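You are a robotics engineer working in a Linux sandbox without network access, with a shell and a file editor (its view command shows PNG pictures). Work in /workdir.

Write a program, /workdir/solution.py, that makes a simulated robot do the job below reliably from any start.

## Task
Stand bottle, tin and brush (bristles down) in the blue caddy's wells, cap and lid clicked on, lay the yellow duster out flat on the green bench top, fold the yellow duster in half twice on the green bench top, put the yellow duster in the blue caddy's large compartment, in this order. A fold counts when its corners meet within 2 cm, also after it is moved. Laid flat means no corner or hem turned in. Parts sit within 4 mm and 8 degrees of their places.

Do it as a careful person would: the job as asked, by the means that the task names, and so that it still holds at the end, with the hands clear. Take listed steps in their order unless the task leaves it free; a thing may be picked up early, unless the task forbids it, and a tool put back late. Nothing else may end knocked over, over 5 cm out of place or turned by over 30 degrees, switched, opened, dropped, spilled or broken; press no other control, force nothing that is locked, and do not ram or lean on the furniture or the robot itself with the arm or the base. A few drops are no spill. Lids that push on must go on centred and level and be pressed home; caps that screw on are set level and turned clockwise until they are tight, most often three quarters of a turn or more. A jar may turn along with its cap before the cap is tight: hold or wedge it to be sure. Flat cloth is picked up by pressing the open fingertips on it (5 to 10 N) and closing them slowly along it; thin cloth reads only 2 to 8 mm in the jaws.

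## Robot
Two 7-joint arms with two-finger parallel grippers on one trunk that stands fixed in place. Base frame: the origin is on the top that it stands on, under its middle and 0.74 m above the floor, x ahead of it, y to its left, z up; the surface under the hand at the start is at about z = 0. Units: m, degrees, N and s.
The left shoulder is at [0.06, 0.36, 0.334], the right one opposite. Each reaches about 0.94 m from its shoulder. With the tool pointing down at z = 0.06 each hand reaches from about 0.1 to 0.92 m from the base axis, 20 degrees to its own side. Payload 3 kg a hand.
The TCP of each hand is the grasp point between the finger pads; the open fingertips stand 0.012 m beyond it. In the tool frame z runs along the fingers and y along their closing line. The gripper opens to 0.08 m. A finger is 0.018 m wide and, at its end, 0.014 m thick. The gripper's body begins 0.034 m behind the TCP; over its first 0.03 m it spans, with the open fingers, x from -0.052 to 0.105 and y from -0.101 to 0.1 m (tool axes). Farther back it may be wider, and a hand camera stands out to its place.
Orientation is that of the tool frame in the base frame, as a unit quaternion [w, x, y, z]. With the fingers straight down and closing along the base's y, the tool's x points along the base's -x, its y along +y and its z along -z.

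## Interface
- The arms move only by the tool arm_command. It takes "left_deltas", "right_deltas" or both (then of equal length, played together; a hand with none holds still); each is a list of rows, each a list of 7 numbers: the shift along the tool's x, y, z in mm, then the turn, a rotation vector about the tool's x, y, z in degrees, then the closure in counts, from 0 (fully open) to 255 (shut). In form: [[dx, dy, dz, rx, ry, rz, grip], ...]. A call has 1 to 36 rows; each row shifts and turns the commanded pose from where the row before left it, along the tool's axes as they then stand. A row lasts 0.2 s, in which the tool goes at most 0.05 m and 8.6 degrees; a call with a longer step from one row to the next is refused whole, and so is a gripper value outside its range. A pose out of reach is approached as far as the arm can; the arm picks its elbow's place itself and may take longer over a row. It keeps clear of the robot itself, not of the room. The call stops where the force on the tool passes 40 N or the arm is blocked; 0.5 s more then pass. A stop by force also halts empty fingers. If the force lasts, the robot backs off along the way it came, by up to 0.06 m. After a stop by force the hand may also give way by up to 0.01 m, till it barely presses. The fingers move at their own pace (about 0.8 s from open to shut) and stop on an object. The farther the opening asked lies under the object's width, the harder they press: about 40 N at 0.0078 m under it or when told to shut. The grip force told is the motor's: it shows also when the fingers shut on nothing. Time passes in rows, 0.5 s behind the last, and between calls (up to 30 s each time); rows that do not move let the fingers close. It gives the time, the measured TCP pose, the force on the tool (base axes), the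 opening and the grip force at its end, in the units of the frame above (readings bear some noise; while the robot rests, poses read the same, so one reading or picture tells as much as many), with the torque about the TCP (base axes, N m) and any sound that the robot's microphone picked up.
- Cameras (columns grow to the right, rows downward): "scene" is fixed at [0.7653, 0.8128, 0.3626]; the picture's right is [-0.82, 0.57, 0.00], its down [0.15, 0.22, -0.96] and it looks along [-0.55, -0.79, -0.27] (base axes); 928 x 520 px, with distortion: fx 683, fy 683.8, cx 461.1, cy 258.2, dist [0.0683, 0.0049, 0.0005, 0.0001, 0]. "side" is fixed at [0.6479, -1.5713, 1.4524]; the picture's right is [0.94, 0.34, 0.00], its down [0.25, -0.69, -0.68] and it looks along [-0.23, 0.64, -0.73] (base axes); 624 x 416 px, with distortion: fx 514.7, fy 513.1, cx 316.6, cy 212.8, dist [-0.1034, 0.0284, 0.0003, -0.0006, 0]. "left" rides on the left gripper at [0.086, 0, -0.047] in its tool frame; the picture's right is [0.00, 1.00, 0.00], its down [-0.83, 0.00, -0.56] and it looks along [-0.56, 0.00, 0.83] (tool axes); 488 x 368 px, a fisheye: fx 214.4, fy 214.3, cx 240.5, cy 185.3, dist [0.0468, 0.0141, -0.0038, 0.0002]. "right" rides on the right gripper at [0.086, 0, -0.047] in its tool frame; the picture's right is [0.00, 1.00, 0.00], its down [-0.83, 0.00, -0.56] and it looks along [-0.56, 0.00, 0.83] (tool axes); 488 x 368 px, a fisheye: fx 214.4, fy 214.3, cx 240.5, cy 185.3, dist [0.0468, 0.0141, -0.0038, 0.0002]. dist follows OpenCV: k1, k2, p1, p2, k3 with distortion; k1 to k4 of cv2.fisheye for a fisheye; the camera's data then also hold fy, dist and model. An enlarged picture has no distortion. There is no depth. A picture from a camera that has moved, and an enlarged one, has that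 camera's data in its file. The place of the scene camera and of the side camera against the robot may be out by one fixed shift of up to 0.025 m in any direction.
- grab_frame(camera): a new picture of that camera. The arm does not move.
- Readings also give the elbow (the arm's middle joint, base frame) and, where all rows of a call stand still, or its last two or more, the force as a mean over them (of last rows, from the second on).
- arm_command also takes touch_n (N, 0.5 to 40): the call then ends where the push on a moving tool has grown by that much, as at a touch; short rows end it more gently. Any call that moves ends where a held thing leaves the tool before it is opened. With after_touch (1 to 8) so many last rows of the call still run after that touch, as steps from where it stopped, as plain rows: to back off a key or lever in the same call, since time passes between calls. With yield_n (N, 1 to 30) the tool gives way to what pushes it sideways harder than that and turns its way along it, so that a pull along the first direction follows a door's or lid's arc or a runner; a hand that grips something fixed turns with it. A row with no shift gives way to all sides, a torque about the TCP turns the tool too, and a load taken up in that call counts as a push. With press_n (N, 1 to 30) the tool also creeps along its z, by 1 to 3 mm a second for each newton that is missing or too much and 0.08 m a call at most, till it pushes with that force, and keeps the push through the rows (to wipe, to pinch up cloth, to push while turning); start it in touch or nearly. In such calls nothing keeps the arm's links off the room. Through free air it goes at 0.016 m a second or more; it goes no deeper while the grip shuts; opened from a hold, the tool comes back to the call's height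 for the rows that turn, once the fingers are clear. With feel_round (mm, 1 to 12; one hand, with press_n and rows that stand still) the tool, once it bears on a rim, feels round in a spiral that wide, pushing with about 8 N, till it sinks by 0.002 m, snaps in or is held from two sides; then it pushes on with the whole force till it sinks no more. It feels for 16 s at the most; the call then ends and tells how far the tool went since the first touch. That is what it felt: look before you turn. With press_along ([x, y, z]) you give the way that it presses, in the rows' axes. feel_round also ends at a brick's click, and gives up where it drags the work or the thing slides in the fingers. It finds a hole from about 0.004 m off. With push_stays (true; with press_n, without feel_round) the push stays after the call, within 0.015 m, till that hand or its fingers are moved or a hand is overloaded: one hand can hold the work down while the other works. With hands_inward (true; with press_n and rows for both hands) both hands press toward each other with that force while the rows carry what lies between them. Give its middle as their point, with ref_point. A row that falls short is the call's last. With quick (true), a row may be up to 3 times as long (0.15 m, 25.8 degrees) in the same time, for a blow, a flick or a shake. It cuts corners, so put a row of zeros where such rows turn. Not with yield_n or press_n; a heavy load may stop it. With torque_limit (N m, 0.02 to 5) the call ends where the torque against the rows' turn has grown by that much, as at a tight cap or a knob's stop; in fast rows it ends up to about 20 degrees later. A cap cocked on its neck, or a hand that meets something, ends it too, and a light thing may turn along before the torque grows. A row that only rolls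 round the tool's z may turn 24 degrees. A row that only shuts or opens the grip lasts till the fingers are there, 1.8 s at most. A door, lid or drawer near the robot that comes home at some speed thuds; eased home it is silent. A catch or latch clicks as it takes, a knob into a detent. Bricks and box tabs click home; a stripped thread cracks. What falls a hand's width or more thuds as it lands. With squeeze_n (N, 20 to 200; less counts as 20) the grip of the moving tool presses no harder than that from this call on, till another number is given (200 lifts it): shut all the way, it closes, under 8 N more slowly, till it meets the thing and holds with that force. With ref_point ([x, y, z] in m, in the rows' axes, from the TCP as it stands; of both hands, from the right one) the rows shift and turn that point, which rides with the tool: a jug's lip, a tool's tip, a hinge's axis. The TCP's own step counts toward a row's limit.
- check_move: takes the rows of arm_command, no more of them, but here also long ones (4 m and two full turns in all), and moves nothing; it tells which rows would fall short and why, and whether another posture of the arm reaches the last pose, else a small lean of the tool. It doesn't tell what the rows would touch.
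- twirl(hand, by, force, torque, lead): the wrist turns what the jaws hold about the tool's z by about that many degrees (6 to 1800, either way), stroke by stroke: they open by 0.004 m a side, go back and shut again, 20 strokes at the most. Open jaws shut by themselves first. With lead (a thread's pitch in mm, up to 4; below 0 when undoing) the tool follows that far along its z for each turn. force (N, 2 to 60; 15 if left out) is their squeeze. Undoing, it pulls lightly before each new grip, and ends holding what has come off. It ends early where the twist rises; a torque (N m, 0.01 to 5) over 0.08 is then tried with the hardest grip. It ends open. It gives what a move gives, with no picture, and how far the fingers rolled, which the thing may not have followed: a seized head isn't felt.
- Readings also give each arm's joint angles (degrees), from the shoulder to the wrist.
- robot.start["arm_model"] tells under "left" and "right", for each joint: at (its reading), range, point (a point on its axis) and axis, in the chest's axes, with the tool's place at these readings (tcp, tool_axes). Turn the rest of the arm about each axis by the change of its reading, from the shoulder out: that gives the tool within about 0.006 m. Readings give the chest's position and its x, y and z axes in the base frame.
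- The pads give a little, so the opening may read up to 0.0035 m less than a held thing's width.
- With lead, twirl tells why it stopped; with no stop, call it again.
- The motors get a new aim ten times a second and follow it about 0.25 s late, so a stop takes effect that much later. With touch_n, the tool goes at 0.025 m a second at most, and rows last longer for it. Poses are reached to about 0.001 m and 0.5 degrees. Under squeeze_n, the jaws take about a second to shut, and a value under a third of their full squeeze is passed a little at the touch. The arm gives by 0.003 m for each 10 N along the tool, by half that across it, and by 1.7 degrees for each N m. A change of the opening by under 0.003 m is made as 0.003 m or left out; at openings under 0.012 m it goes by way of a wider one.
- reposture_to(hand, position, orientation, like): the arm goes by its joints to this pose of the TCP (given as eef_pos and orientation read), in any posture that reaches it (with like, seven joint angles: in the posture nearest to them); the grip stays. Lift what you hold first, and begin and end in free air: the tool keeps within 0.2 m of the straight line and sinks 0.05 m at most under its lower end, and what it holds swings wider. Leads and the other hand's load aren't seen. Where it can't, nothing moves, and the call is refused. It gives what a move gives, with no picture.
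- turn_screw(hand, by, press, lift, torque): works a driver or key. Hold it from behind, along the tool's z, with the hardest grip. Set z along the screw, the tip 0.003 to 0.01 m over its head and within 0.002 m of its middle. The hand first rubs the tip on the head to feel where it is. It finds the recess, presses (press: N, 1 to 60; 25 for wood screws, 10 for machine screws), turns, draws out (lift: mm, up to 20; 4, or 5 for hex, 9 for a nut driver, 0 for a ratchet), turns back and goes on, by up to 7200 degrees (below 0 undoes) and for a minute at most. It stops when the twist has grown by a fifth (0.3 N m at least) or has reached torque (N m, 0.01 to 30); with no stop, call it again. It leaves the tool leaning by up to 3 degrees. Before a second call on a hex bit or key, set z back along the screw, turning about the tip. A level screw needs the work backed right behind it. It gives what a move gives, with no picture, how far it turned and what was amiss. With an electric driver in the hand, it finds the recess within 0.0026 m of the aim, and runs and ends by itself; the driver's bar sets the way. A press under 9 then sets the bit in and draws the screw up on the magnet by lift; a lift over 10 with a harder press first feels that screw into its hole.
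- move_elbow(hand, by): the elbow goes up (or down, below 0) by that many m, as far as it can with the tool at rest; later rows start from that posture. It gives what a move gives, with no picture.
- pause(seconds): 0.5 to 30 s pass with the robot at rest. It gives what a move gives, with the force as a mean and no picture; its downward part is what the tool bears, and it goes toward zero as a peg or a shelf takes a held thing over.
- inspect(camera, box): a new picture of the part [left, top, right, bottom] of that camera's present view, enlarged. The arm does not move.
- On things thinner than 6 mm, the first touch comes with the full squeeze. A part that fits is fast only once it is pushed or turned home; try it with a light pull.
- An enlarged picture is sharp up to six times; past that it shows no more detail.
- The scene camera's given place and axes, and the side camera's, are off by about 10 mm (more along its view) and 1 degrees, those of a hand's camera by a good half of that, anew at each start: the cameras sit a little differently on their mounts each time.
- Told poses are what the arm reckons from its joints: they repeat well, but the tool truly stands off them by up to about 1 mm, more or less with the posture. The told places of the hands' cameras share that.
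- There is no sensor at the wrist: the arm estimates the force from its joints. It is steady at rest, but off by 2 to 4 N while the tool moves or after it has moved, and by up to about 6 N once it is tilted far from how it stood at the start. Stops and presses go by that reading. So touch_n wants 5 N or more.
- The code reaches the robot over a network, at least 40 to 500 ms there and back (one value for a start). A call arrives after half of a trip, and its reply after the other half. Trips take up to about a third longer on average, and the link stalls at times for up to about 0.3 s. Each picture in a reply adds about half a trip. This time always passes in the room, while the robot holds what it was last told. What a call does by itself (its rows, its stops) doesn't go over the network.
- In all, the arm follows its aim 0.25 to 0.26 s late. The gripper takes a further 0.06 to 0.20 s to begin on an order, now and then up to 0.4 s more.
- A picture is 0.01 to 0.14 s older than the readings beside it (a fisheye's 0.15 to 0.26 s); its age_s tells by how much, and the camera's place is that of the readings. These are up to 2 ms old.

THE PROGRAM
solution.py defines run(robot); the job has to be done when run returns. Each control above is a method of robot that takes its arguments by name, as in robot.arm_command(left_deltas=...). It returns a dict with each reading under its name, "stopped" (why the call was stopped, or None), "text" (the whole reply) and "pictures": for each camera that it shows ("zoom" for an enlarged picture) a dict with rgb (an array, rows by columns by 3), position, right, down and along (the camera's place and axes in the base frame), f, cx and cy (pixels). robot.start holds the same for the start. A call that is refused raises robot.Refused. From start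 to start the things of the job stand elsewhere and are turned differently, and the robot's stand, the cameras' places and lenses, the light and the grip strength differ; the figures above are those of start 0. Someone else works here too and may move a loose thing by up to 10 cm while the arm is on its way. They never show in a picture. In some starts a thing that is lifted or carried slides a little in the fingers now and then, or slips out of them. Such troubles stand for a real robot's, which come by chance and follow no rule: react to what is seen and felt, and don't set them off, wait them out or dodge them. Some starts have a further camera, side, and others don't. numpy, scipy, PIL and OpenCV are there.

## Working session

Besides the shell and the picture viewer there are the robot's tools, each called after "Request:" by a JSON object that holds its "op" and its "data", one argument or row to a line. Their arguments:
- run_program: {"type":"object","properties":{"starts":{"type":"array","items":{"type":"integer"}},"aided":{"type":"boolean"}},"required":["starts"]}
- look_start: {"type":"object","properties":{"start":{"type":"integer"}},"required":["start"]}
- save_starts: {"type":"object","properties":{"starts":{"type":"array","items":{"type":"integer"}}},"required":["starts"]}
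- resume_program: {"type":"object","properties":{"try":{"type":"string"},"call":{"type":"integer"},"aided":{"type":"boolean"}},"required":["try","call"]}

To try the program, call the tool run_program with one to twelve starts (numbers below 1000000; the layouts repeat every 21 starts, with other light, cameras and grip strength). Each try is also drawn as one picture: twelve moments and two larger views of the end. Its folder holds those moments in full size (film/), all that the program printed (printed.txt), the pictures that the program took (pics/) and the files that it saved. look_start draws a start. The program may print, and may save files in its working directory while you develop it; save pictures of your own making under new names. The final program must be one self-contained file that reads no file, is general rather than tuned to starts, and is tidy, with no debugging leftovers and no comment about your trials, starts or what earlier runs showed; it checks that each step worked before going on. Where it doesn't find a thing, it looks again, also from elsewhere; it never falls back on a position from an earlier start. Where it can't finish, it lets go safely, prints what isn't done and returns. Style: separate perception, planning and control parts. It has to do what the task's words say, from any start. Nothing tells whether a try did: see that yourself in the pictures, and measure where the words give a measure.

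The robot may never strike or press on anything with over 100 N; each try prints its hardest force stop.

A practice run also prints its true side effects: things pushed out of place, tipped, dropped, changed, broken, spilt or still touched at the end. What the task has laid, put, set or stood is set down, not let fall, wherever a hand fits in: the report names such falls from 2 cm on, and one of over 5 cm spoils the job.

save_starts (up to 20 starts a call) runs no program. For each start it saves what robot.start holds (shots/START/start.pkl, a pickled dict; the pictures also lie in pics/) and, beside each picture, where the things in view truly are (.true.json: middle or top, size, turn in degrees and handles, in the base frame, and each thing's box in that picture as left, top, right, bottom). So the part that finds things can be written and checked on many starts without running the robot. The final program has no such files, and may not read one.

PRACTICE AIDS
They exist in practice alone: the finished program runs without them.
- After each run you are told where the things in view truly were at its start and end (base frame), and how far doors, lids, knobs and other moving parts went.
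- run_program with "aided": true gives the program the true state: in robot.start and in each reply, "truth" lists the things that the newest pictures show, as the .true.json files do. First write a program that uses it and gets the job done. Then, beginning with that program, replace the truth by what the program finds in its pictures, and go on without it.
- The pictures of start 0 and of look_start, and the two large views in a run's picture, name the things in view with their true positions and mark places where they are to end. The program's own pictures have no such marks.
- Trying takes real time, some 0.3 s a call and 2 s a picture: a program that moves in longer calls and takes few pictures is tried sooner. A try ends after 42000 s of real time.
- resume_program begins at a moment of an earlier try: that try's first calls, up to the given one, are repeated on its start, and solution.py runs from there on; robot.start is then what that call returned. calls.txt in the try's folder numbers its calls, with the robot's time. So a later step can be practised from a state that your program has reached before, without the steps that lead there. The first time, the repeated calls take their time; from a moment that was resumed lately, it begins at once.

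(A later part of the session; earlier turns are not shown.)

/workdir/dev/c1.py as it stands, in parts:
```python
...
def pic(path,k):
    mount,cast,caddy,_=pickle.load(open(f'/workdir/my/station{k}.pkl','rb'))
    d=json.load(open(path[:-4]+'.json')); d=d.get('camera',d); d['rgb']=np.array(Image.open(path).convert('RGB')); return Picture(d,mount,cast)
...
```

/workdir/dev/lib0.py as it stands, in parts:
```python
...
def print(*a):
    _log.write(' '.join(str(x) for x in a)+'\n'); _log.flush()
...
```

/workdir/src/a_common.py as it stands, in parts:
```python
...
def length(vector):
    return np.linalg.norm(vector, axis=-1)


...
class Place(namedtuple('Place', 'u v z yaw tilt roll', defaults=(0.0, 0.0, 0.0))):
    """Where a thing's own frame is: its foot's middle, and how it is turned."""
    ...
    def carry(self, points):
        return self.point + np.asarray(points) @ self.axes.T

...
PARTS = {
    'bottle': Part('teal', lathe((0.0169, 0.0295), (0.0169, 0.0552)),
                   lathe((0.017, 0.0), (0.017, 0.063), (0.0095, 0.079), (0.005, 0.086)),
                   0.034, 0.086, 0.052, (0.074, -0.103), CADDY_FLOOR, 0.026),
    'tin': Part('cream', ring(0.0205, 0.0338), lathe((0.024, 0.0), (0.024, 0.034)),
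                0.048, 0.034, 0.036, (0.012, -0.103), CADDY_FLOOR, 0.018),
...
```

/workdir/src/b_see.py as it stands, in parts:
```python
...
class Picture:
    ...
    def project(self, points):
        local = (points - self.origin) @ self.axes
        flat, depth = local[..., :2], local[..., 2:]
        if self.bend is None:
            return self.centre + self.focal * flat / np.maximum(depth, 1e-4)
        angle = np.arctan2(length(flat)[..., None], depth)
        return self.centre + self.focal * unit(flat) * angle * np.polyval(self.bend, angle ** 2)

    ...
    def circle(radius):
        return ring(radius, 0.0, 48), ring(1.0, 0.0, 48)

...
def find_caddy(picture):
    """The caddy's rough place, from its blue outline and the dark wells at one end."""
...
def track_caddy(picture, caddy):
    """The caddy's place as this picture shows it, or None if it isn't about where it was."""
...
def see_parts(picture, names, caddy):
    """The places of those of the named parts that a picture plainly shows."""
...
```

```bash
cd /workdir && n=$(grep -n ">> study (., brush" runs/092_start23/log.txt | head -1 | cut -d: -f1); sed -n "$n,+400p" runs/092_start23/log.txt | grep -v "changed by as much" | grep -vE "inspect|see_parts \[\] \{\}" | cut -c1-190 | head -90; ls runs/092_start23/pics | sed -n '30,60p' | tr '\n' ' '
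```

```text
>> study (., brush, .)
  #106 t98.4 w356 r [0.5597 0.1327 0.1473] [  1.  -12.3  -0.8] F [ 1. -0. -0.] gap 0.0342 gf 0 q [  18   20   -3  121  163  -33 -107]
     * right hand out of reach, approached as far as the  : row 1 (row 1: joint 5, 6 at its end (1 is at the shoulder); short by 0.013 m and 1.0 degrees)
  #107 t99.8 w358 r [0.5613 0.1353 0.1472] [  7.4 -10.6  -1.2] F [-0. -1. -0.] gap 0.08 gf 0 q [  12   20    2  121  165  -33 -116]
     * right hand out of reach, approached as far as the  : row 1 (row 1: joint 5, 6 at its end (1 is at the shoulder); short by 0.007 m and 7.0 degrees)
  #108 t104.9 w368 swing r [0.5902 0.1965 0.1767] [101.8  20.1   0.1] F [ 0. -1. -1.] gap 0.08 gf 0 q [ -2  13  16 125 -20  59 -30]
  #109 t105.8 w370 r [0.5898 0.1975 0.1768] [101.7  20.1  -0.3] F [ 0. -0.  0.] gap 0.08 gf 0 q [ -2  13  16 124 -20  60 -30]
  #111 t107.2 w374 r [0.5099 0.2773 0.1775] [102.   19.9   0.1] F [ 1. -1. -2.] gap 0.08 gf 0 q [  6  19  20 116 -19  64 -20]
  #113 t108.7 w378 r [0.4298 0.196  0.1768] [102.   19.9   0.1] F [ 1. -0.  1.] gap 0.08 gf 0 q [  7   4  24 137 -12  58 -18]
  #115 t110.1 w382 r [0.5097 0.1168 0.1763] [101.7  19.8   0. ] F [ 2.  1. -2.] gap 0.08 gf 0 q [  0  -3  17 146 -15  53 -30]
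   = see_parts [] {brush:(0.5479, 0.1344, 0.0040, 0.2535, 0.0000, 0.0000)}
<< study  True
<< is_seated  False
>> approach (., brush)
  #117 grab_frame
   = see_parts [] {brush:(0.5483, 0.1369, 0.0040, -4.5902, 0.0000, 0.0000)}
  #122 check ok
  #123 t114.8 w396 r [0.5483 0.1373 0.0833] [175.4 -15.    0.2] F [ 1. -1.  0.] gap 0.0382 gf 0 q [  -2   13    9  144   20   33 -141]
  #125 t115.7 w400 r [0.5474 0.1368 0.1596] [175.4 -14.9   0.1] F [ 2. -2. -2.] gap 0.0382 gf 0 q [  -3    1    9  144   18   44 -138]
<< approach  None
  #126 grab_frame
   = see_parts [] {brush:(0.5522, 0.1334, 0.0200, 0.4363, 0.0000, 0.0000)}
   = see_parts [] {cap:(-0.0314, 0.1426, 0.0080, 0, 0.0000, 0.0000)}
   = see_parts [] {lid:(-0.0485, 0.3010, 0.0080, 0, 0.0000, 0.0000)}
>> approach (., brush)
  #130 grab_frame
   = see_parts [] {brush:(0.5517, 0.1336, 0.0200, 1.0153, 0.0000, 0.0000)}
   = see_parts [] {cap:(-0.0292, 0.1423, 0.0080, 0, 0.0000, 0.0000)}
   = see_parts [] {lid:(-0.0477, 0.3007, 0.0080, 0, 0.0000, 0.0000)}
  #134 check ok
  #135 t117.8 w412 r [0.5525 0.1334 0.0991] [-178.8  -15.2   -0. ] F [ 0. -1. -2.] gap 0.0382 gf 0 q [  -3   11    9  144   16   37 -145]
  #137 t118.8 w415 r [0.5522 0.1339 0.1605] [-178.8  -15.     0. ] F [ 1.  0. -1.] gap 0.0382 gf 0 q [  -3    2    9  143   16   46 -143]
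<< approach  None
  #138 grab_frame
   = see_parts [] {brush:(0.5522, 0.1341, 0.0200, -0.9806, 0.0000, 0.0000)}
   = see_parts [] {cap:(-0.0315, 0.1425, 0.0080, 0, 0.0000, 0.0000)}
>> approach (., brush)
  #141 grab_frame
   = see_parts [] {brush:(0.5521, 0.1339, 0.0200, -0.9471, 0.0000, 0.0000)}
   = see_parts [] {cap:(-0.0298, 0.1421, 0.0080, 0, 0.0000, 0.0000)}
  #144 check ok
  #145 t120.8 w424 r [0.5519 0.134  0.0985] [178.8 -15.    0.1] F [ 1. -1. -2.] gap 0.0382 gf 0 q [  -3   11    9  144   18   36 -143]
  #147 t121.7 w428 r [0.5517 0.1338 0.1604] [178.7 -14.9  -0.2] F [ 0.  1. -2.] gap 0.0382 gf 0 q [  -4    2    9  144   16   45 -141]
<< approach  None
  #148 grab_frame
   = see_parts [] {brush:(0.5513, 0.1331, 0.0200, 0.9366, 0.0000, 0.0000)}
   = see_parts [] {cap:(-0.0325, 0.1424, 0.0080, 0, 0.0000, 0.0000)}
>> approach (., brush)
  #151 grab_frame
   = see_parts [] {brush:(0.5520, 0.1335, 0.0200, 0.8613, 0.0000, 0.0000)}
   = see_parts [] {cap:(-0.0305, 0.1426, 0.0080, 0, 0.0000, 0.0000)}
  #154 check ok
  #155 t123.7 w437 r [0.5524 0.1342 0.0983] [-178.8  -15.4   -0.2] F [-0. -1. -2.] gap 0.0382 gf 0 q [  -3   11    9  143   16   37 -145]
  #157 t124.7 w440 r [0.552  0.1338 0.1605] [-179.   -15.3    0. ] F [-1.  0. -2.] gap 0.0382 gf 0 q [  -4    2    9  143   16   46 -143]
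<< approach  None
  #158 grab_frame
   = see_parts [] {brush:(0.5517, 0.1338, 0.0200, -0.8584, 0.0000, 0.0000)}
   = see_parts [] {cap:(-0.0305, 0.1421, 0.0080, 0, 0.0000, 0.0000)}
>> approach (., brush)
  #161 grab_frame
   = see_parts [] {brush:(0.5518, 0.1339, 0.0200, -0.9733, 0.0000, 0.0000)}
   = see_parts [] {cap:(-0.0300, 0.1425, 0.0080, 0, 0.0000, 0.0000)}
  #164 check ok
  #165 t126.8 w449 r [0.5521 0.1342 0.0991] [178.9 -15.1   0.1] F [-0. -2. -1.] gap 0.0382 gf 0 q [  -4   11    9  144   17   36 -143]
  #167 t127.7 w452 r [0.5517 0.1339 0.1599] [179.1 -14.9   0.1] F [ 1.  0. -2.] gap 0.0382 gf 0 q [  -4    2    9  144   16   45 -141]
<< approach  None
  #168 grab_frame
   = see_parts [] {brush:(0.5519, 0.1331, 0.0200, 1.0352, 0.0000, 0.0000)}
   = see_parts [] {cap:(-0.0333, 0.1428, 0.0080, 0, 0.0000, 0.0000)}
>> approach (., brush)
  #171 grab_frame
   = see_parts [] {brush:(0.5521, 0.1336, 0.0200, 0.9595, 0.0000, 0.0000)}
   = see_parts [] {cap:(-0.0293, 0.1427, 0.0080, 0, 0.0000, 0.0000)}
  #174 check ok
  #175 t129.7 w462 r [0.552  0.1331 0.0989] [-179.2  -15.     0.2] F [ 1.  0. -1.] gap 0.0382 gf 0 q [  -4   11   10  144   17   36 -144]
  #177 t130.6 w464 r [0.5516 0.1334 0.1602] [-179.4  -14.8    0.2] F [ 0. -1. -2.] gap 0.0382 gf 0 q [  -4    2    9  144   16   45 -142]
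<< approach  None
  #178 grab_frame
   = see_parts [] {brush:(0.5514, 0.1338, 0.0200, -0.6499, 0.0000, 0.0000)}
   = see_parts [] {cap:(-0.0309, 0.1422, 0.0080, 0, 0.0000, 0.0000)}
>> approach (., brush)
  #181 grab_frame
   = see_parts [] {brush:(0.5519, 0.1336, 0.0200, -0.7558, 0.0000, 0.0000)}
   = see_parts [] {cap:(-0.0301, 0.1419, 0.0080, 0, 0.0000, 0.0000)}
  #184 check ok
  #185 t132.6 w474 r [0.5518 0.1341 0.0988] [179.6 -15.3  -0.3] F [ 0.  0. -2.] gap 0.0382 gf 0 q [  -4   11   10  144   17   37 -143]
  #187 t133.6 w476 r [0.5515 0.1329 0.1602] [179.5 -15.1  -0.2] F [ 1. -0. -1.] gap 0.0382 gf 0 q [  -4    2   10  144   16   46 -141]
<< approach  None
  #188 grab_frame
   = see_parts [] {brush:(0.5520, 0.1343, 0.0200, 1.1049, 0.0000, 0.0000)}
018_zoom.png 021_right.json 021_right.png 022_zoom.json 022_zoom.png 023_zoom.json 023_zoom.png 024_zoom.json 024_zoom.png 025_zoom.json 025_zoom.png 026_zoom.json 026_zoom.png 029_zoom.json 029_zoom.png 037_right.json 037_right.png 042_right.json 042_right.png 043_zoom.json 043_zoom.png 045_right.json 045_right.png 046_zoom.json 046_zoom.png 047_zoom.json 047_zoom.png 049_zoom.json 049_zoom.png 050_zoom.json 050_zoom.png 
```

```bash
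cd /workdir && ls runs/092_start23/pics/*.png | sed 's/.*\///' | tr '\n' ' ' | cut -c1-1500; echo; cat dev/mont.py; P=runs/092_start23/pics; python3 dev/mont.py my/m.png 368 4 $P/065_zoom.png $P/071_right.png $P/076_right.png $P/077_zoom.png $P/116_zoom.png $P/117_right.png $P/124_zoom.png $P/136_zoom.png
```

```text
000_left.png 000_right.png 000_scene.png 000_side.png 003_right.png 006_right.png 007_zoom.png 009_right.png 011_zoom.png 013_right.png 014_zoom.png 015_right.png 016_zoom.png 017_zoom.png 018_zoom.png 021_right.png 022_zoom.png 023_zoom.png 024_zoom.png 025_zoom.png 026_zoom.png 029_zoom.png 037_right.png 042_right.png 043_zoom.png 045_right.png 046_zoom.png 047_zoom.png 049_zoom.png 050_zoom.png 053_zoom.png 061_right.png 066_right.png 067_zoom.png 069_right.png 070_zoom.png 071_zoom.png 072_zoom.png 076_zoom.png 083_right.png 090_right.png 091_zoom.png 092_right.png 093_zoom.png 094_zoom.png 095_zoom.png 096_zoom.png 097_zoom.png 098_zoom.png 099_zoom.png 100_zoom.png 101_zoom.png 102_zoom.png 103_zoom.png 104_zoom.png 105_right.png 106_zoom.png 107_zoom.png 108_zoom.png 109_zoom.png 110_zoom.png 111_zoom.png 113_zoom.png 114_zoom.png 115_zoom.png 116_zoom.png 117_zoom.png 118_zoom.png 119_zoom.png 120_zoom.png 127_zoom.png 129_zoom.png 131_zoom.png 133_zoom.png 134_right.png 135_zoom.png 136_zoom.png 137_zoom.png 138_zoom.png 142_zoom.png 144_right.png 145_zoom.png 146_zoom.png 147_zoom.png 148_right.png 149_zoom.png 150_zoom.png 151_zoom.png 154_zoom.png 156_right.png 157_zoom.png 158_zoom.png 159_right.png 160_zoom.png 161_zoom.png 164_zoom.png 167_right.png 168_zoom.png 169_zoom.png 170_right.png 171_zoom.png 172_zoom.png 175_zoom.png 177_right.png 178_zoom.png 179_zoom.png 180_right.png 181_zoom.png 182_zoom.png 185_zoom.png 188_right.png 189_zoom.png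 190_zoom.png 191

import sys,cv2,numpy as np
def mont(files,out,h=480,cols=3,label=True):
    ims=[]
    for f in files:
        im=cv2.imread(f) if isinstance(f,str) else f
        im=cv2.resize(im,(int(im.shape[1]*h/im.shape[0]),h),interpolation=cv2.INTER_AREA if im.shape[0]>h else cv2.INTER_CUBIC)
        if label and isinstance(f,str): cv2.putText(im,f.split('/')[-1][:-4],(3,14),0,0.5,(0,0,255),1)
        ims.append(im)
    rows=[np.hstack(ims[i:i+cols]) for i in range(0,len(ims),cols)]
    W=max(r.shape[1] for r in rows)
    cv2.imwrite(out,np.vstack([np.pad(r,((0,0),(0,W-r.shape[1]),(0,0))) for r in rows]))
if __name__=='__main__':
    mont(sys.argv[4:],sys.argv[1],int(sys.argv[2]),int(sys.argv[3]))[ WARN:0@0.011] global loadsave.cpp:275 findDecoder imread_('runs/092_start23/pics/065_zoom.png'): can't open/read file: check file path/integrity
Traceback (most recent call last):
  File "/workdir/dev/mont.py", line 13, in <module>
    mont(sys.argv[4:],sys.argv[1],int(sys.argv[2]),int(sys.argv[3]))
    ~~~~^^^^^^^^^^^^^^^^^^^^^^^^^^^^^^^^^^^^^^^^^^^^^^^^^^^^^^^^^^^^
  File "/workdir/dev/mont.py", line 6, in mont
    im=cv2.resize(im,(int(im.shape[1]*h/im.shape[0]),h),interpolation=cv2.INTER_AREA if im.shape[0]>h else cv2.INTER_CUBIC)
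                          ^^^^^^^^
AttributeError: 'NoneType' object has no attribute 'shape'
```

View /workdir/my/m.png

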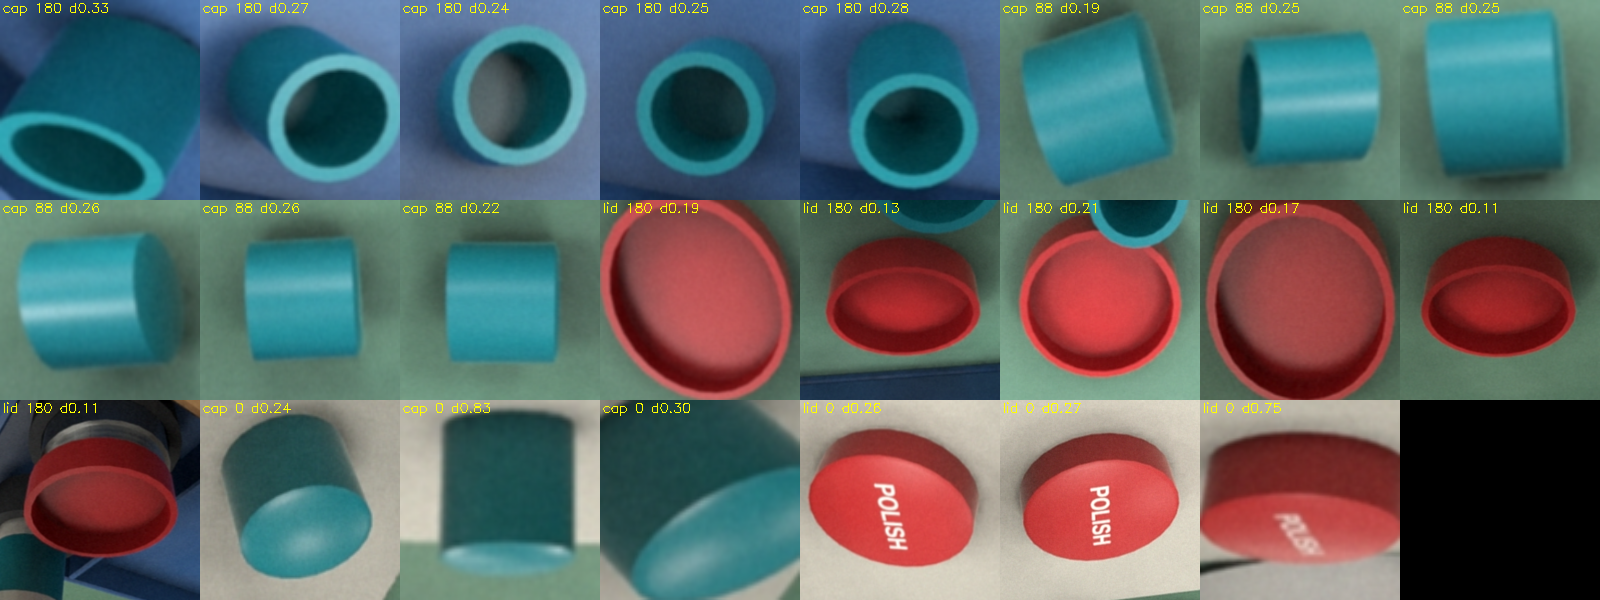

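```bash
cd /workdir && P=runs/092_start23/pics; python3 dev/mont.py my/m.png 368 4 $P/076_zoom.png $P/083_right.png $P/090_right.png $P/091_zoom.png $P/133_zoom.png $P/134_right.png $P/142_zoom.png $P/154_zoom.png; grep "T brush" runs/092_start23/log.txt | tail -5
```

```text
      T brush [0.5473 0.1344 0.029 ] yaw -44.0 tilt 16
      T brush [0.5487 0.1358 0.029 ] yaw -44.0 tilt 16
      T brush [0.5593 0.1365 0.021 ] yaw -45.0 tilt 0
      T brush [0.56   0.1372 0.021 ] yaw -45.0 tilt 0
      T brush [0.5629 0.1372 0.021 ] yaw -46.0 tilt 0
```

View /workdir/my/m.png

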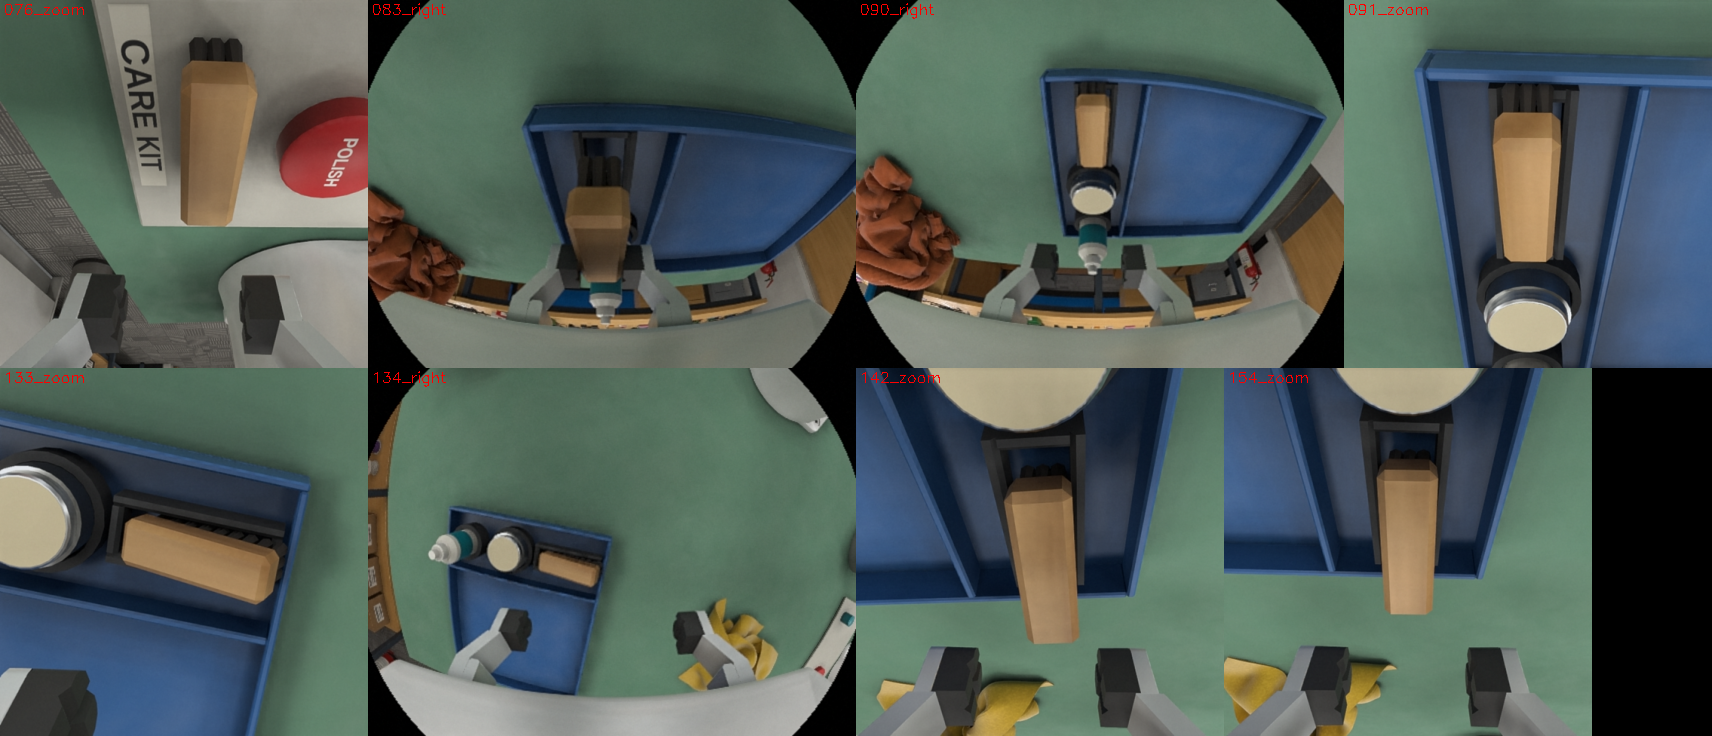

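```bash
cd /workdir/dev && cat > a20.py <<'E'
from c1 import *
np.set_printoptions(precision=4,suppress=True,linewidth=200)
mount,cast,caddy,_=pickle.load(open('/workdir/my/station23.pkl','rb')); caddy=Place(*caddy)
P='/workdir/runs/092_start23/pics/'
tiles=[]
for f in ('070_zoom','076_zoom'):
    p=pic(P+f+'.png',23); print(f,p.origin,{k:v for k,v in json.load(open(P+f+'.json')).items() if k in('age_s',)})
    s=see_parts(p,['brush','lid'],caddy); print(s)
    im=np.clip(p.rgb,0,255).astype(np.uint8).copy()
    for pl,c in ((Place(-.0134,.3514,.008,171),(255,0,0)),(s.get('brush'),(255,255,0))):
        if pl:
            for x in p.project(pl.carry(PARTS['brush'].hull)): cv2.circle(im,(int(x[0]),int(x[1])),2,c,-1)
    tiles.append(im)
cv2.imwrite('/workdir/my/m.png',np.hstack(tiles)[...,::-1])
E
python3 a20.py; ls /workdir/runs/092_start23/pics/076*; grep -n "" /workdir/runs/092_start23/calls.txt | sed -n '60,70p' | cut -c1-150
```

```text
070_zoom [0.1764 0.308  0.2047] {'age_s': 0.209}
{'brush': Place(u=np.float64(-0.03781246095103663), v=np.float64(0.3699658376973631), z=0.008, yaw=np.float64(-7.09334442527914), tilt=0.0, roll=0.0)}
076_zoom [0.0655 0.3525 0.1211] {'age_s': 0.223}
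{'brush': Place(u=np.float64(-0.022738143624439783), v=np.float64(0.3577821468141851), z=0.008, yaw=np.float64(-8.07555867440363), tilt=0.0, roll=0.0)}
/workdir/runs/092_start23/pics/076_zoom.json
/workdir/runs/092_start23/pics/076_zoom.png
60:60 65.0 s inspect
61:61 65.1 s inspect
62:62 65.3 s inspect
63:63 65.4 s check_move
64:64 66.9 s arm_command
65:65 67.0 s inspect
66:66 68.2 s arm_command
67:67 69.5 s arm_command
68:68 69.6 s check_move
69:69 77.4 s arm_command
70:70 80.7 s arm_command
```

View /workdir/my/m.png

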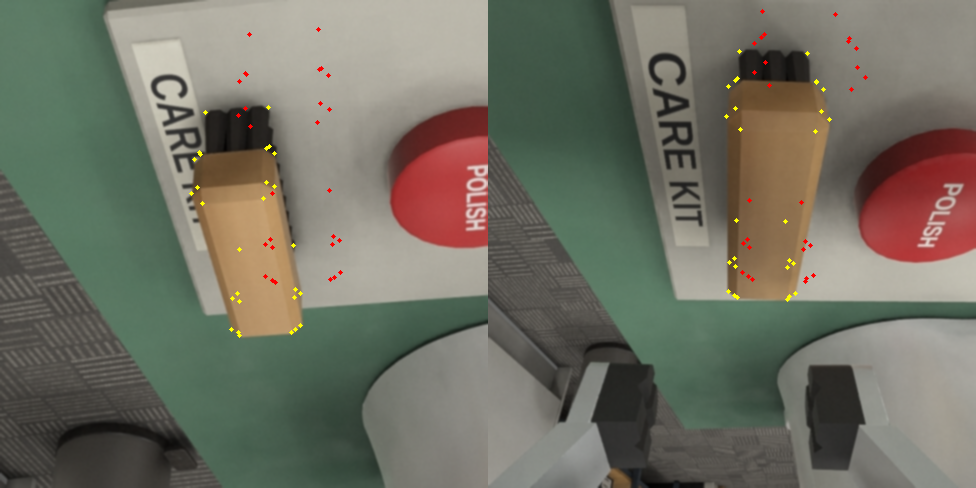

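```bash
cd /workdir && n=$(grep -n ">> pack (., cap" runs/092_start23/log.txt | cut -d: -f1); sed -n "$n,+330p" runs/092_start23/log.txt | grep -v "changed by as much" | grep -E "T cap|END|pick|carry  |STOP|\* |inspect$|see_parts.*cap" | grep -B1 -vE "inspect$" | grep -v "^--" | cut -c1-170 | head -120
```

```text
  #230 inspect
   = see_parts [] {cap:(-0.0279, 0.1457, 0.0310, 0, 0.0000, 180.0000)}
  #242 inspect
   = see_parts [] {cap:(-0.0278, 0.1466, 0.0310, 0, 0.0000, 180.0000)}
  #261 inspect
   = see_parts [] {cap:(-0.0273, 0.1457, 0.0310, 0, 0.0000, 180.0000)}
  #262 inspect
>> pick (., cap, (-0.0273, 0.1457, 0.0241, 97.1828, 45, 0, 0.0420))
      T cap [-0.0276  0.1478  0.032 ] yaw 128.0 tilt 0
<< pick  True
      T cap [0.0926 0.1379 0.03  ] yaw 175.0 tilt 69
<< carry  (0.0954, 0.1345, 0.0173, 135.0744, -24, 0, 0.0000)
      T cap [0.0919 0.1386 0.017 ] yaw 175.0 tilt 69
      T cap [0.0948 0.14   0.012 ] yaw 179.0 tilt 88
  #290 inspect
   = see_parts [] {cap:(0.1015, 0.1307, 0.0130, 132.0045, 90, 360.0000)}
  #293 inspect
   = see_parts [] {cap:(0.1021, 0.1312, 0.0130, 135.2246, 90, 360.0000)}
  #294 inspect
     * right hand out of reach, approached as far as the  : row 5 (row 5: the arm would meet the other arm; short by 0.014 m and 4.0 degrees)
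   END cap 90 135 true 88
>> pick (., cap, (0.0992, 0.1340, 0.0158, 315.4337, 45, 0, 0.0420))
      T cap [0.094  0.1407 0.024 ] yaw 179.0 tilt 87
<< pick  True
      T cap [0.0933 0.14   0.024 ] yaw 179.0 tilt 87
      T cap [0.1025 0.1252 0.026 ] yaw 143.0 tilt 16
<< carry  (0.1015, 0.1272, 0.0227, 300.0744, -27, 0, 0.0000)
      T cap [0.1032 0.1259 0.014 ] yaw 143.0 tilt 13
      T cap [0.1025 0.1266 0.012 ] yaw 142.0 tilt 0
  #308 inspect
   = see_parts [] {cap:(0.1029, 0.1258, 0.0230, 0, 0.0000, 180.0000)}
  #310 inspect
   = see_parts [] {cap:(0.1027, 0.1258, 0.0230, 0, 0.0000, 180.0000)}
>> pick (., cap, (0.1027, 0.1258, 0.0161, 154.8943, 45, 0, 0.0420))
      T cap [0.1025 0.1252 0.024 ] yaw 143.0 tilt 0
<< pick  True
      T cap [0.0898 0.1351 0.027 ] yaw 170.0 tilt 69
<< carry  (0.0942, 0.1327, 0.0173, 154.8943, -24, 0, 0.0000)
      T cap [0.0898 0.1351 0.016 ] yaw 171.0 tilt 69
      T cap [0.0912 0.1379 0.012 ] yaw -165.0 tilt 88
  #325 inspect
   = see_parts [] {cap:(0.0809, 0.1409, 0.0130, -21.5238, 90, 0.0000)}
  #328 inspect
   = see_parts [] {cap:(0.0810, 0.1415, 0.0130, 154.8905, 90, 180.0000)}
  #329 inspect
     * right hand out of reach, approached as far as the  : row 2 (row 2: joint 6, 7 at its end (1 is at the shoulder); short by 0.044 m and 11.0 degrees)
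   END cap 90 -25 true 88
>> pick (., cap, (0.0965, 0.1342, 0.0169, 156.4208, -15, 0, 0.0420))
      T cap [0.0905 0.1372 0.024 ] yaw -166.0 tilt 88
<< pick  True
      T cap [0.1054 0.128  0.027 ] yaw 136.0 tilt 28
<< carry  (0.1046, 0.1275, 0.0230, 156.4208, 45, 0, 0.0000)
      T cap [0.1061 0.1273 0.016 ] yaw 137.0 tilt 28
      T cap [0.0983 0.1308 0.012 ] yaw 134.0 tilt 0
  #343 inspect
   = see_parts [] {cap:(0.0973, 0.1296, 0.0000, 0, 0.0000, 0.0000)}
  #345 inspect
   = see_parts [] {cap:(0.0972, 0.1296, 0.0000, 0, 0.0000, 0.0000)}
  #348 inspect
   = see_parts [] {cap:(0.0980, 0.1301, 0.0000, 0, 0.0000, 0.0000)}
>> pick (., cap, (0.0980, 0.1301, 0.0165, 165.3066, -15, 0, 0.0420))
      T cap [0.0976 0.1301 0.024 ] yaw 133.0 tilt 0
<< pick  True
      T cap [0.4766 0.1315 0.124 ] yaw 133.0 tilt 0
<< carry  (0.4756, 0.1305, 0.0890, 165.3066, -15, 0.0000, 0.0000)
      T cap [0.4752 0.1301 0.113 ] yaw 133.0 tilt 0
      T cap [0.4759 0.1294 0.08  ] yaw 133.0 tilt 0
      T cap [0.4766 0.1301 0.044 ] yaw 133.0 tilt 0
      T cap [0.4766 0.0948 0.012 ] yaw -149.0 tilt 88
  #385 inspect
   END cap 85 -20 true 88
>> pick (., cap, (0.4865, 0.0851, 0.0164, -43.5219, 45, -15, 0.0420))
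<< pick  False
  #406 inspect
   END cap 85 -24 true 88
>> pick (., cap, (0.4865, 0.0849, 0.0166, -43.5220, 45, -15, 0.0420))
<< pick  False
```

```bash
cd /workdir && grep -nE "^>> carry" runs/092_start23/log.txt | cut -c1-170; n=$(grep -n "#348 inspect" runs/092_start23/log.txt | cut -d: -f1); sed -n "$n,+32p" runs/092_start23/log.txt | grep -v "changed by as much" | cut -c1-170; grep "T caddy" runs/092_start23/log.txt
```

```text
52:>> carry (., bottle, (-0.0994, 0.1450, 0.0600, 183.0805, -15, 0, 0.0500), (0.6941, 0.1371, 0.0040, 0.3918, 0.0000, 0.0000), 0.0500)
97:>> carry (., tin, (-0.0552, 0.2254, 0.0440, 173.9298, -15, 0, 0.0640), (0.6330, 0.1364, 0.0040, 0.5421, 0.0000, 0.0000), 0.0420)
142:>> carry (., brush, (-0.0227, 0.3578, 0.0420, 171.9244, -15, 0, 0.0380), (0.5590, 0.1351, 0.0040, 0.4689, 0.0000, 0.0000), 0.0440)
503:>> carry (., cap, (-0.0273, 0.1457, 0.0241, 97.1828, 45, 0, 0.0420), (0.1000, 0.1300, 0.0000, 0.0744, 0.0000, 0.0000), 0.0120)
540:>> carry (., cap, (0.0992, 0.1340, 0.0158, 315.4337, 45, 0, 0.0420), (0.1000, 0.1300, 0.0000, 0.0744, 0.0000, 0.0000), 0.0120)
573:>> carry (., cap, (0.1027, 0.1258, 0.0161, 154.8943, 45, 0, 0.0420), (0.1000, 0.1300, 0.0000, -90.5718, 0.0000, 0.0000), 0.0120)
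612:>> carry (., cap, (0.0965, 0.1342, 0.0169, 156.4208, -15, 0, 0.0420), (0.1000, 0.1300, 0.0000, -90.5718, 0.0000, 0.0000), 0.0120)
643:>> carry (., cap, (0.0980, 0.1301, 0.0165, 165.3066, -15, 0, 0.0420), (0.4756, 0.1305, 0.0725, -90.5718, 0.0000, 0.0000), 0.1140)
843:>> carry (., cap, (0.4833, 0.0928, 0.0199, -23.2270, 30, 0, 0.0420), (0.5800, -0.0200, 0.0000, 0.0939, 0.0000, 0.0000), 0.0120)
874:>> carry (., cap, (0.5781, -0.0201, 0.0165, 79.3402, -15, 0, 0.0420), (0.6935, 0.1368, 0.0725, 0.0939, 0.0000, 0.0000), 0.1140)
972:>> carry (., lid, (-0.0456, 0.3039, 0.0171, 58.5748, 45, 0, 0.0660), (0.4943, 0.2783, 0.0000, 0.1175, 113, 0.0000), 0.0120)
1030:>> carry (., lid, (0.4697, 0.2750, 0.0162, 155.5633, 45, 0, 0.0660), (0.4943, 0.2783, 0.0000, 0.1175, 113, 0.0000), 0.0120)
1079:>> carry (., lid, (0.4907, 0.2795, 0.0196, 3.6664, 45, 0, 0.0660), (0.4943, 0.2783, 0.0000, 0.1175, 113, 0.0000), 0.0120)
1129:>> carry (., lid, (0.5025, 0.2804, 0.0242, 2.6286, 45, 0, 0.0660), (0.5800, -0.0200, 0.0000, 0.1175, 0.0000, 0.0000), 0.0120)
1160:>> carry (., lid, (0.6141, -0.0084, 0.0178, 77.4831, 45, 0, 0.0660), (0.5000, 0.2829, 0.0000, -1.1345, 113, 0.0000), 0.0120)
1214:>> carry (., lid, (0.5052, 0.2834, 0.0251, 2.5237, 45, 0, 0.0660), (0.5800, -0.0200, 0.0000, -1.1345, 0.0000, 0.0000), 0.0120)
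1245:>> carry (., lid, (0.5788, -0.0137, 0.0160, 80.1033, -15, 0, 0.0660), (0.6331, 0.1373, 0.0300, -1.1345, 0.0000, 0.0000), 0.0620)
  #348 inspect
   = see_parts [] {cap:(0.0980, 0.1301, 0.0000, 0, 0.0000, 0.0000)}
<< approach  (0.0980, 0.1301, 0.0165, 165.3066, -15, 0, 0.0420)
>> pick (., cap, (0.0980, 0.1301, 0.0165, 165.3066, -15, 0, 0.0420))
  #349 t238.3 w757 r [0.0977 0.1302 0.0163] [165.5 -14.8  -0. ] F [ 1.  0. -1.] gap 0.0422 gf 0 q [ 37  29  39 155  37 -11 -87]
  #350 t239.5 w760 r [0.0975 0.1302 0.0293] [165.4 -14.8  -0. ] F [ 2.  0. -2.] gap 0.0256 gf 30 q [ 36  26  40 156  37  -8 -86]
      T cap [0.0976 0.1301 0.024 ] yaw 133.0 tilt 0
<< pick  True
>> seat (., cap, (0.0980, 0.1301, 0.0165, 165.3066, -15, 0, 0.0420))
>> carry (., cap, (0.0980, 0.1301, 0.0165, 165.3066, -15, 0, 0.0420), (0.4756, 0.1305, 0.0725, -90.5718, 0.0000, 0.0000), 0.1140)
  #351 check ok
  #352 t245.3 w773 r [0.4762 0.1314 0.1289] [165.4 -15.2  -0.1] F [-1.  0. -1.] gap 0.0256 gf 30 q [ -62   -3   77  154   32   35 -133]
      T cap [0.4766 0.1315 0.124 ] yaw 133.0 tilt 0
<< carry  (0.4756, 0.1305, 0.0890, 165.3066, -15, 0.0000, 0.0000)
  #353 grab_frame
  #354 t246.5 w777 r [0.4749 0.1304 0.1181] [165.5 -15.2  -0.1] F [ 1.  0. -0.] gap 0.0256 gf 30 q [ -63    4   77  155   22   30 -126]
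      T cap [0.4752 0.1301 0.113 ] yaw 133.0 tilt 0
  #355 t248.6 w782 r [0.4757 0.1298 0.0848] [165.4 -14.8  -0. ] F [ 1. -1. -1.] gap 0.0256 gf 30 q [ -49   14   59  156    4   22 -114]
      T cap [0.4759 0.1294 0.08  ] yaw 133.0 tilt 0
  #356 t250.3 w786 r [0.4763 0.1301 0.0492] [165.4 -14.8  -0. ] F [ 1.  0. -1.] gap 0.0256 gf 30 q [ -38   21   45  154   -6   17 -109]
      T cap [0.4766 0.1301 0.044 ] yaw 133.0 tilt 0
  #357 t252.2 w789 r [0.4762 0.1304 0.1601] [164.8 -14.9   0. ] F [ 1. -0. -2.] gap 0.0376 gf 0 q [ -53  -16   69  153   42   46 -139]
      T cap [0.4766 0.0948 0.012 ] yaw -149.0 tilt 88
>> press_home (., cap, (0.4756, 0.1305, 0.0725, -90.5718, 0.0000, 0.0000), (0.4756, 0.1305, 0.0890, 165.3066, -15, 0.0000, 0.0000))
  #358 t253.4 w791 r [0.4704 0.131  0.1153] [165.5 -14.8  -0.3] F [-0. -0. -1.] gap 0.0 gf 23 q [ -62    4   76  156   20   29 -124]
  #359 t255.7 w795 r [0.4704 0.1318 0.0608] [165.5 -14.9  -0.2] F [-1.  0. -2.] gap 0.0 gf 24 q [ -41   19   50  155   -3   18 -110]
  #360 t257.5 w798 r [0.4695 0.1317 0.0451] [165.4 -14.7  -0.2] F [ 0. -0. -2.] gap 0.0 gf 23 q [ -36   22   44  154   -6   16 -108]
  #361 t259.0 w800 r [0.4707 0.131  0.1602] [165.4 -15.3   0.3] F [ 1. -0. -2.] gap 0.0 gf 24 q [ -51  -16   68  153   44   46 -140]
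<< press_home  False
<< seat  False
>> approach (., cap)
  #362 grab_frame
  #363 inspect
      T caddy [0.6201 0.2397 0.013 ] yaw 135.0 tilt 0
      T caddy [0.6208 0.239  0.013 ] yaw 135.0 tilt 0
      T caddy [0.6194 0.239  0.013 ] yaw 135.0 tilt 0
      T caddy [0.6173 0.2383 0.013 ] yaw 135.0 tilt 0
      T caddy [0.6187 0.2397 0.013 ] yaw 135.0 tilt 0
      T caddy [0.6201 0.2397 0.013 ] yaw 135.0 tilt 0
      T caddy [0.6251 0.239  0.013 ] yaw 134.0 tilt 0
      T caddy [0.6258 0.2397 0.013 ] yaw 134.0 tilt 0
      T caddy [0.6251 0.239  0.013 ] yaw 134.0 tilt 0
```

```bash
cd /workdir && for d in runs/0[6-9]*; do a=$(grep -c "= track_caddy" $d/log.txt 2>/dev/null); b=$(grep -c "= track_caddy.*None" $d/log.txt 2>/dev/null); [ "$a" != "0" ] && echo $d $a $b; done; grep -h -A12 "^<< carry  (0.[67]" runs/07[3-6]*/log.txt | grep -E "STOP" | cut -c1-70 | sed 's/row [0-9]*//' | sort | uniq -c;  grep -h "^<< carry  (0.[5-7]" runs/07[3-6]*/log.txt | wc -l; sed -n 545,572p runs/092_start23/log.txt | grep -vE "changed by" | cut -c1-140
```

```text
runs/073_start3 11 0
runs/073_start4 16 0
runs/074_start18 22 3
runs/074_start19 24 4
runs/075_start18 16 2
runs/075_start19 20 6
runs/076_start20 33 7
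runs/076_start4 17 3
runs/082_start4
      6      STOP stopped in  (right hand): it sank and bears again, or i
     32      STOP stopped in  (right hand): the force on the tool changed
49
<< carry  (0.1015, 0.1272, 0.0227, 300.0744, -27, 0, 0.0000)
  #303 t193.8 w649 r [0.1018 0.1276 0.0226] [-60.1 -27.   -0.2] F [-0. -0.  2.] gap 0.0245 gf 30 q [   3   62   66  132  -61   73 -138]
      T cap [0.1032 0.1259 0.014 ] yaw 143.0 tilt 13
  #304 t194.7 w651 r [0.1017 0.1276 0.0227] [-60.1 -26.9  -0.1] F [-0. -0.  2.] gap 0.0386 gf 0 q [   3   62   66  132  -61   73 -138]
      T cap [0.1025 0.1266 0.012 ] yaw 142.0 tilt 0
  #305 t196.3 w654 r [0.1013 0.1274 0.1603] [-60.1 -27.   -0. ] F [ 0.  1. -1.] gap 0.0546 gf 0 q [  -8   54   86  134  -46   84 -142]
  #306 grab_frame
<< put_by  False
  #307 grab_frame
  #308 inspect
   = see_parts [] {cap:(0.1029, 0.1258, 0.0230, 0, 0.0000, 180.0000)}
>> approach (., cap)
  #309 grab_frame
  #310 inspect
   = see_parts [] {cap:(0.1027, 0.1258, 0.0230, 0, 0.0000, 180.0000)}
  #311 check right hand would fall short: row 13 (row 13: the arm would meet the robot's body; short by 0.008 m and 0.0 degrees; no clear po
  #312 check right hand would fall short: row 12 (row 12: the arm would meet the robot's body; short by 0.003 m and 0.0 degrees; no clear po
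  #313 check ok
  #314 t204.7 w674 r [0.1034 0.1257 0.0676] [154.7  45.2  -0.1] F [ 2. -0. -1.] gap 0.0426 gf 0 q [ 34  39  49 126 -44  83   6]
<< approach  (0.1027, 0.1258, 0.0161, 154.8943, 45, 0, 0.0420)
>> pick (., cap, (0.1027, 0.1258, 0.0161, 154.8943, 45, 0, 0.0420))
  #315 t205.6 w676 r [0.1025 0.1261 0.0406] [155.   45.2   0.1] F [ 0. -2.  2.] gap 0.0426 gf 0 q [ 35  43  47 124 -47  82   8]
  #316 t207.2 w679 r [0.1025 0.1258 0.0164] [155.   44.7  -0.1] F [ 2. -1.  1.] gap 0.0426 gf 0 q [ 37  46  45 123 -49  80   9]
  #317 t208.5 w682 r [0.1027 0.1254 0.0287] [155.   44.6  -0.2] F [ 1. -1.  0.] gap 0.0251 gf 30 q [ 36  44  46 124 -48  80   9]
      T cap [0.1025 0.1252 0.024 ] yaw 143.0 tilt 0
<< pick  True
>> put_by (., cap, (0.1027, 0.1258, 0.0161, 154.8943, 45, 0, 0.0420))
```

```bash
cd /workdir && for d in runs/07[4-6]*; do echo == $d; grep -B6 "= track_caddy.*None" $d/log.txt | grep -E "^(>>|<<)|track_caddy" | cut -c1-60 | tr '\n' '|' | sed 's/  */ /g' | cut -c1-900; echo; done; cat > dev/a21.py <<'E'
from c1 import *
import re
np.set_printoptions(precision=4,suppress=True,linewidth=200)
for run in sys.argv[1:]:
    k=int(run.split('start')[1]); mount,cast,caddy,_=pickle.load(open(f'/workdir/my/station{k}.pkl','rb')); caddy=Place(*caddy)
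    for f in sorted(glob.glob(f'/workdir/runs/{run}/pics/*_right.png'))[1:]:
        p=pic(f,k); r=find_caddy(p); t=track_caddy(p,caddy); t2=r and track_caddy(p,r)
        bad=lambda c: c is not None and (length(c.point-caddy.point)>.015 or abs(c.yaw-caddy.yaw)>4)
        if bad(t) or bad(t2): print(run,f[-13:],p.origin,'track',t and np.array(t)[[0,1,3]],'rough',r and np.array(r)[[0,1,3]],t2 and np.array(t2)[[0,1,3]])
E
cd dev; python3 a21.py 092_start23 092_start24 076_start20 075_start19
```

```text
== runs/074_start18
 = track_caddy [] None| = track_caddy [] None|<< put_by False| = track_caddy [] None|

== runs/074_start19
 = track_caddy [] None|<< carry (0.5575, 0.1365, 0.0380, 0.1647, -15, 0.0000, 0.03| = track_caddy [] None| = track_caddy [] None|<< approach None| = track_caddy [] None|

== runs/075_start18
<< seat True|>> is_seated (., bottle)| = track_caddy [] None|<< pick False| = track_caddy [] None|

== runs/075_start19
 = track_caddy [] None|<< carry None|>> put_by (., tin, (-0.0614, 0.2226, 0.0440, 174.5093, -15, |<< put_by False|<< seat False| = track_caddy [] None|>> carry (., brush, (0.6366, -0.0221, 0.0340, 89.7618, -15, |<< carry (0.5584, 0.1446, 0.0380, 0.7418, -15, 0.0000, 0.03| = track_caddy [] None| = track_caddy [] None|>> pick (., cap, (-0.0322, 0.1445, 0.0245, 177.7897, -15, 0,|<< pick False| = track_caddy [] None|<< carry None|>> put_by (., cap, (-0.0327, 0.1441, 0.0245, 177.8028, -15, |<< put_by False|<< seat False| = track_caddy [] None|

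== runs/076_start20
 = track_caddy [] None|<< carry (0.5566, 0.1365, 0.0380, 0.0032, -15, 0.0000, 0.03| = track_caddy [] None| = track_caddy [] None|<< seat True|>> is_seated (., brush)| = track_caddy [] None| = track_caddy [] None|<< approach None| = track_caddy [] None| = track_caddy [] None|

== runs/076_start4
<< carry None|>> put_by (., cap, (-0.0379, 0.1514, 0.0245, 177.7036, -15, |<< put_by False|<< seat False| = track_caddy [] None| = track_caddy [] None| = track_caddy [] None|

092_start23 335_right.png [0.0505 0.2226 0.172 ] track None rough [  0.5811   0.188  -91.8476] [  0.5793   0.2035 -90.5718]
075_start19 221_right.png [0.6118 0.0547 0.1776] track [-2.3494 -1.245   0.1723] rough None None
```

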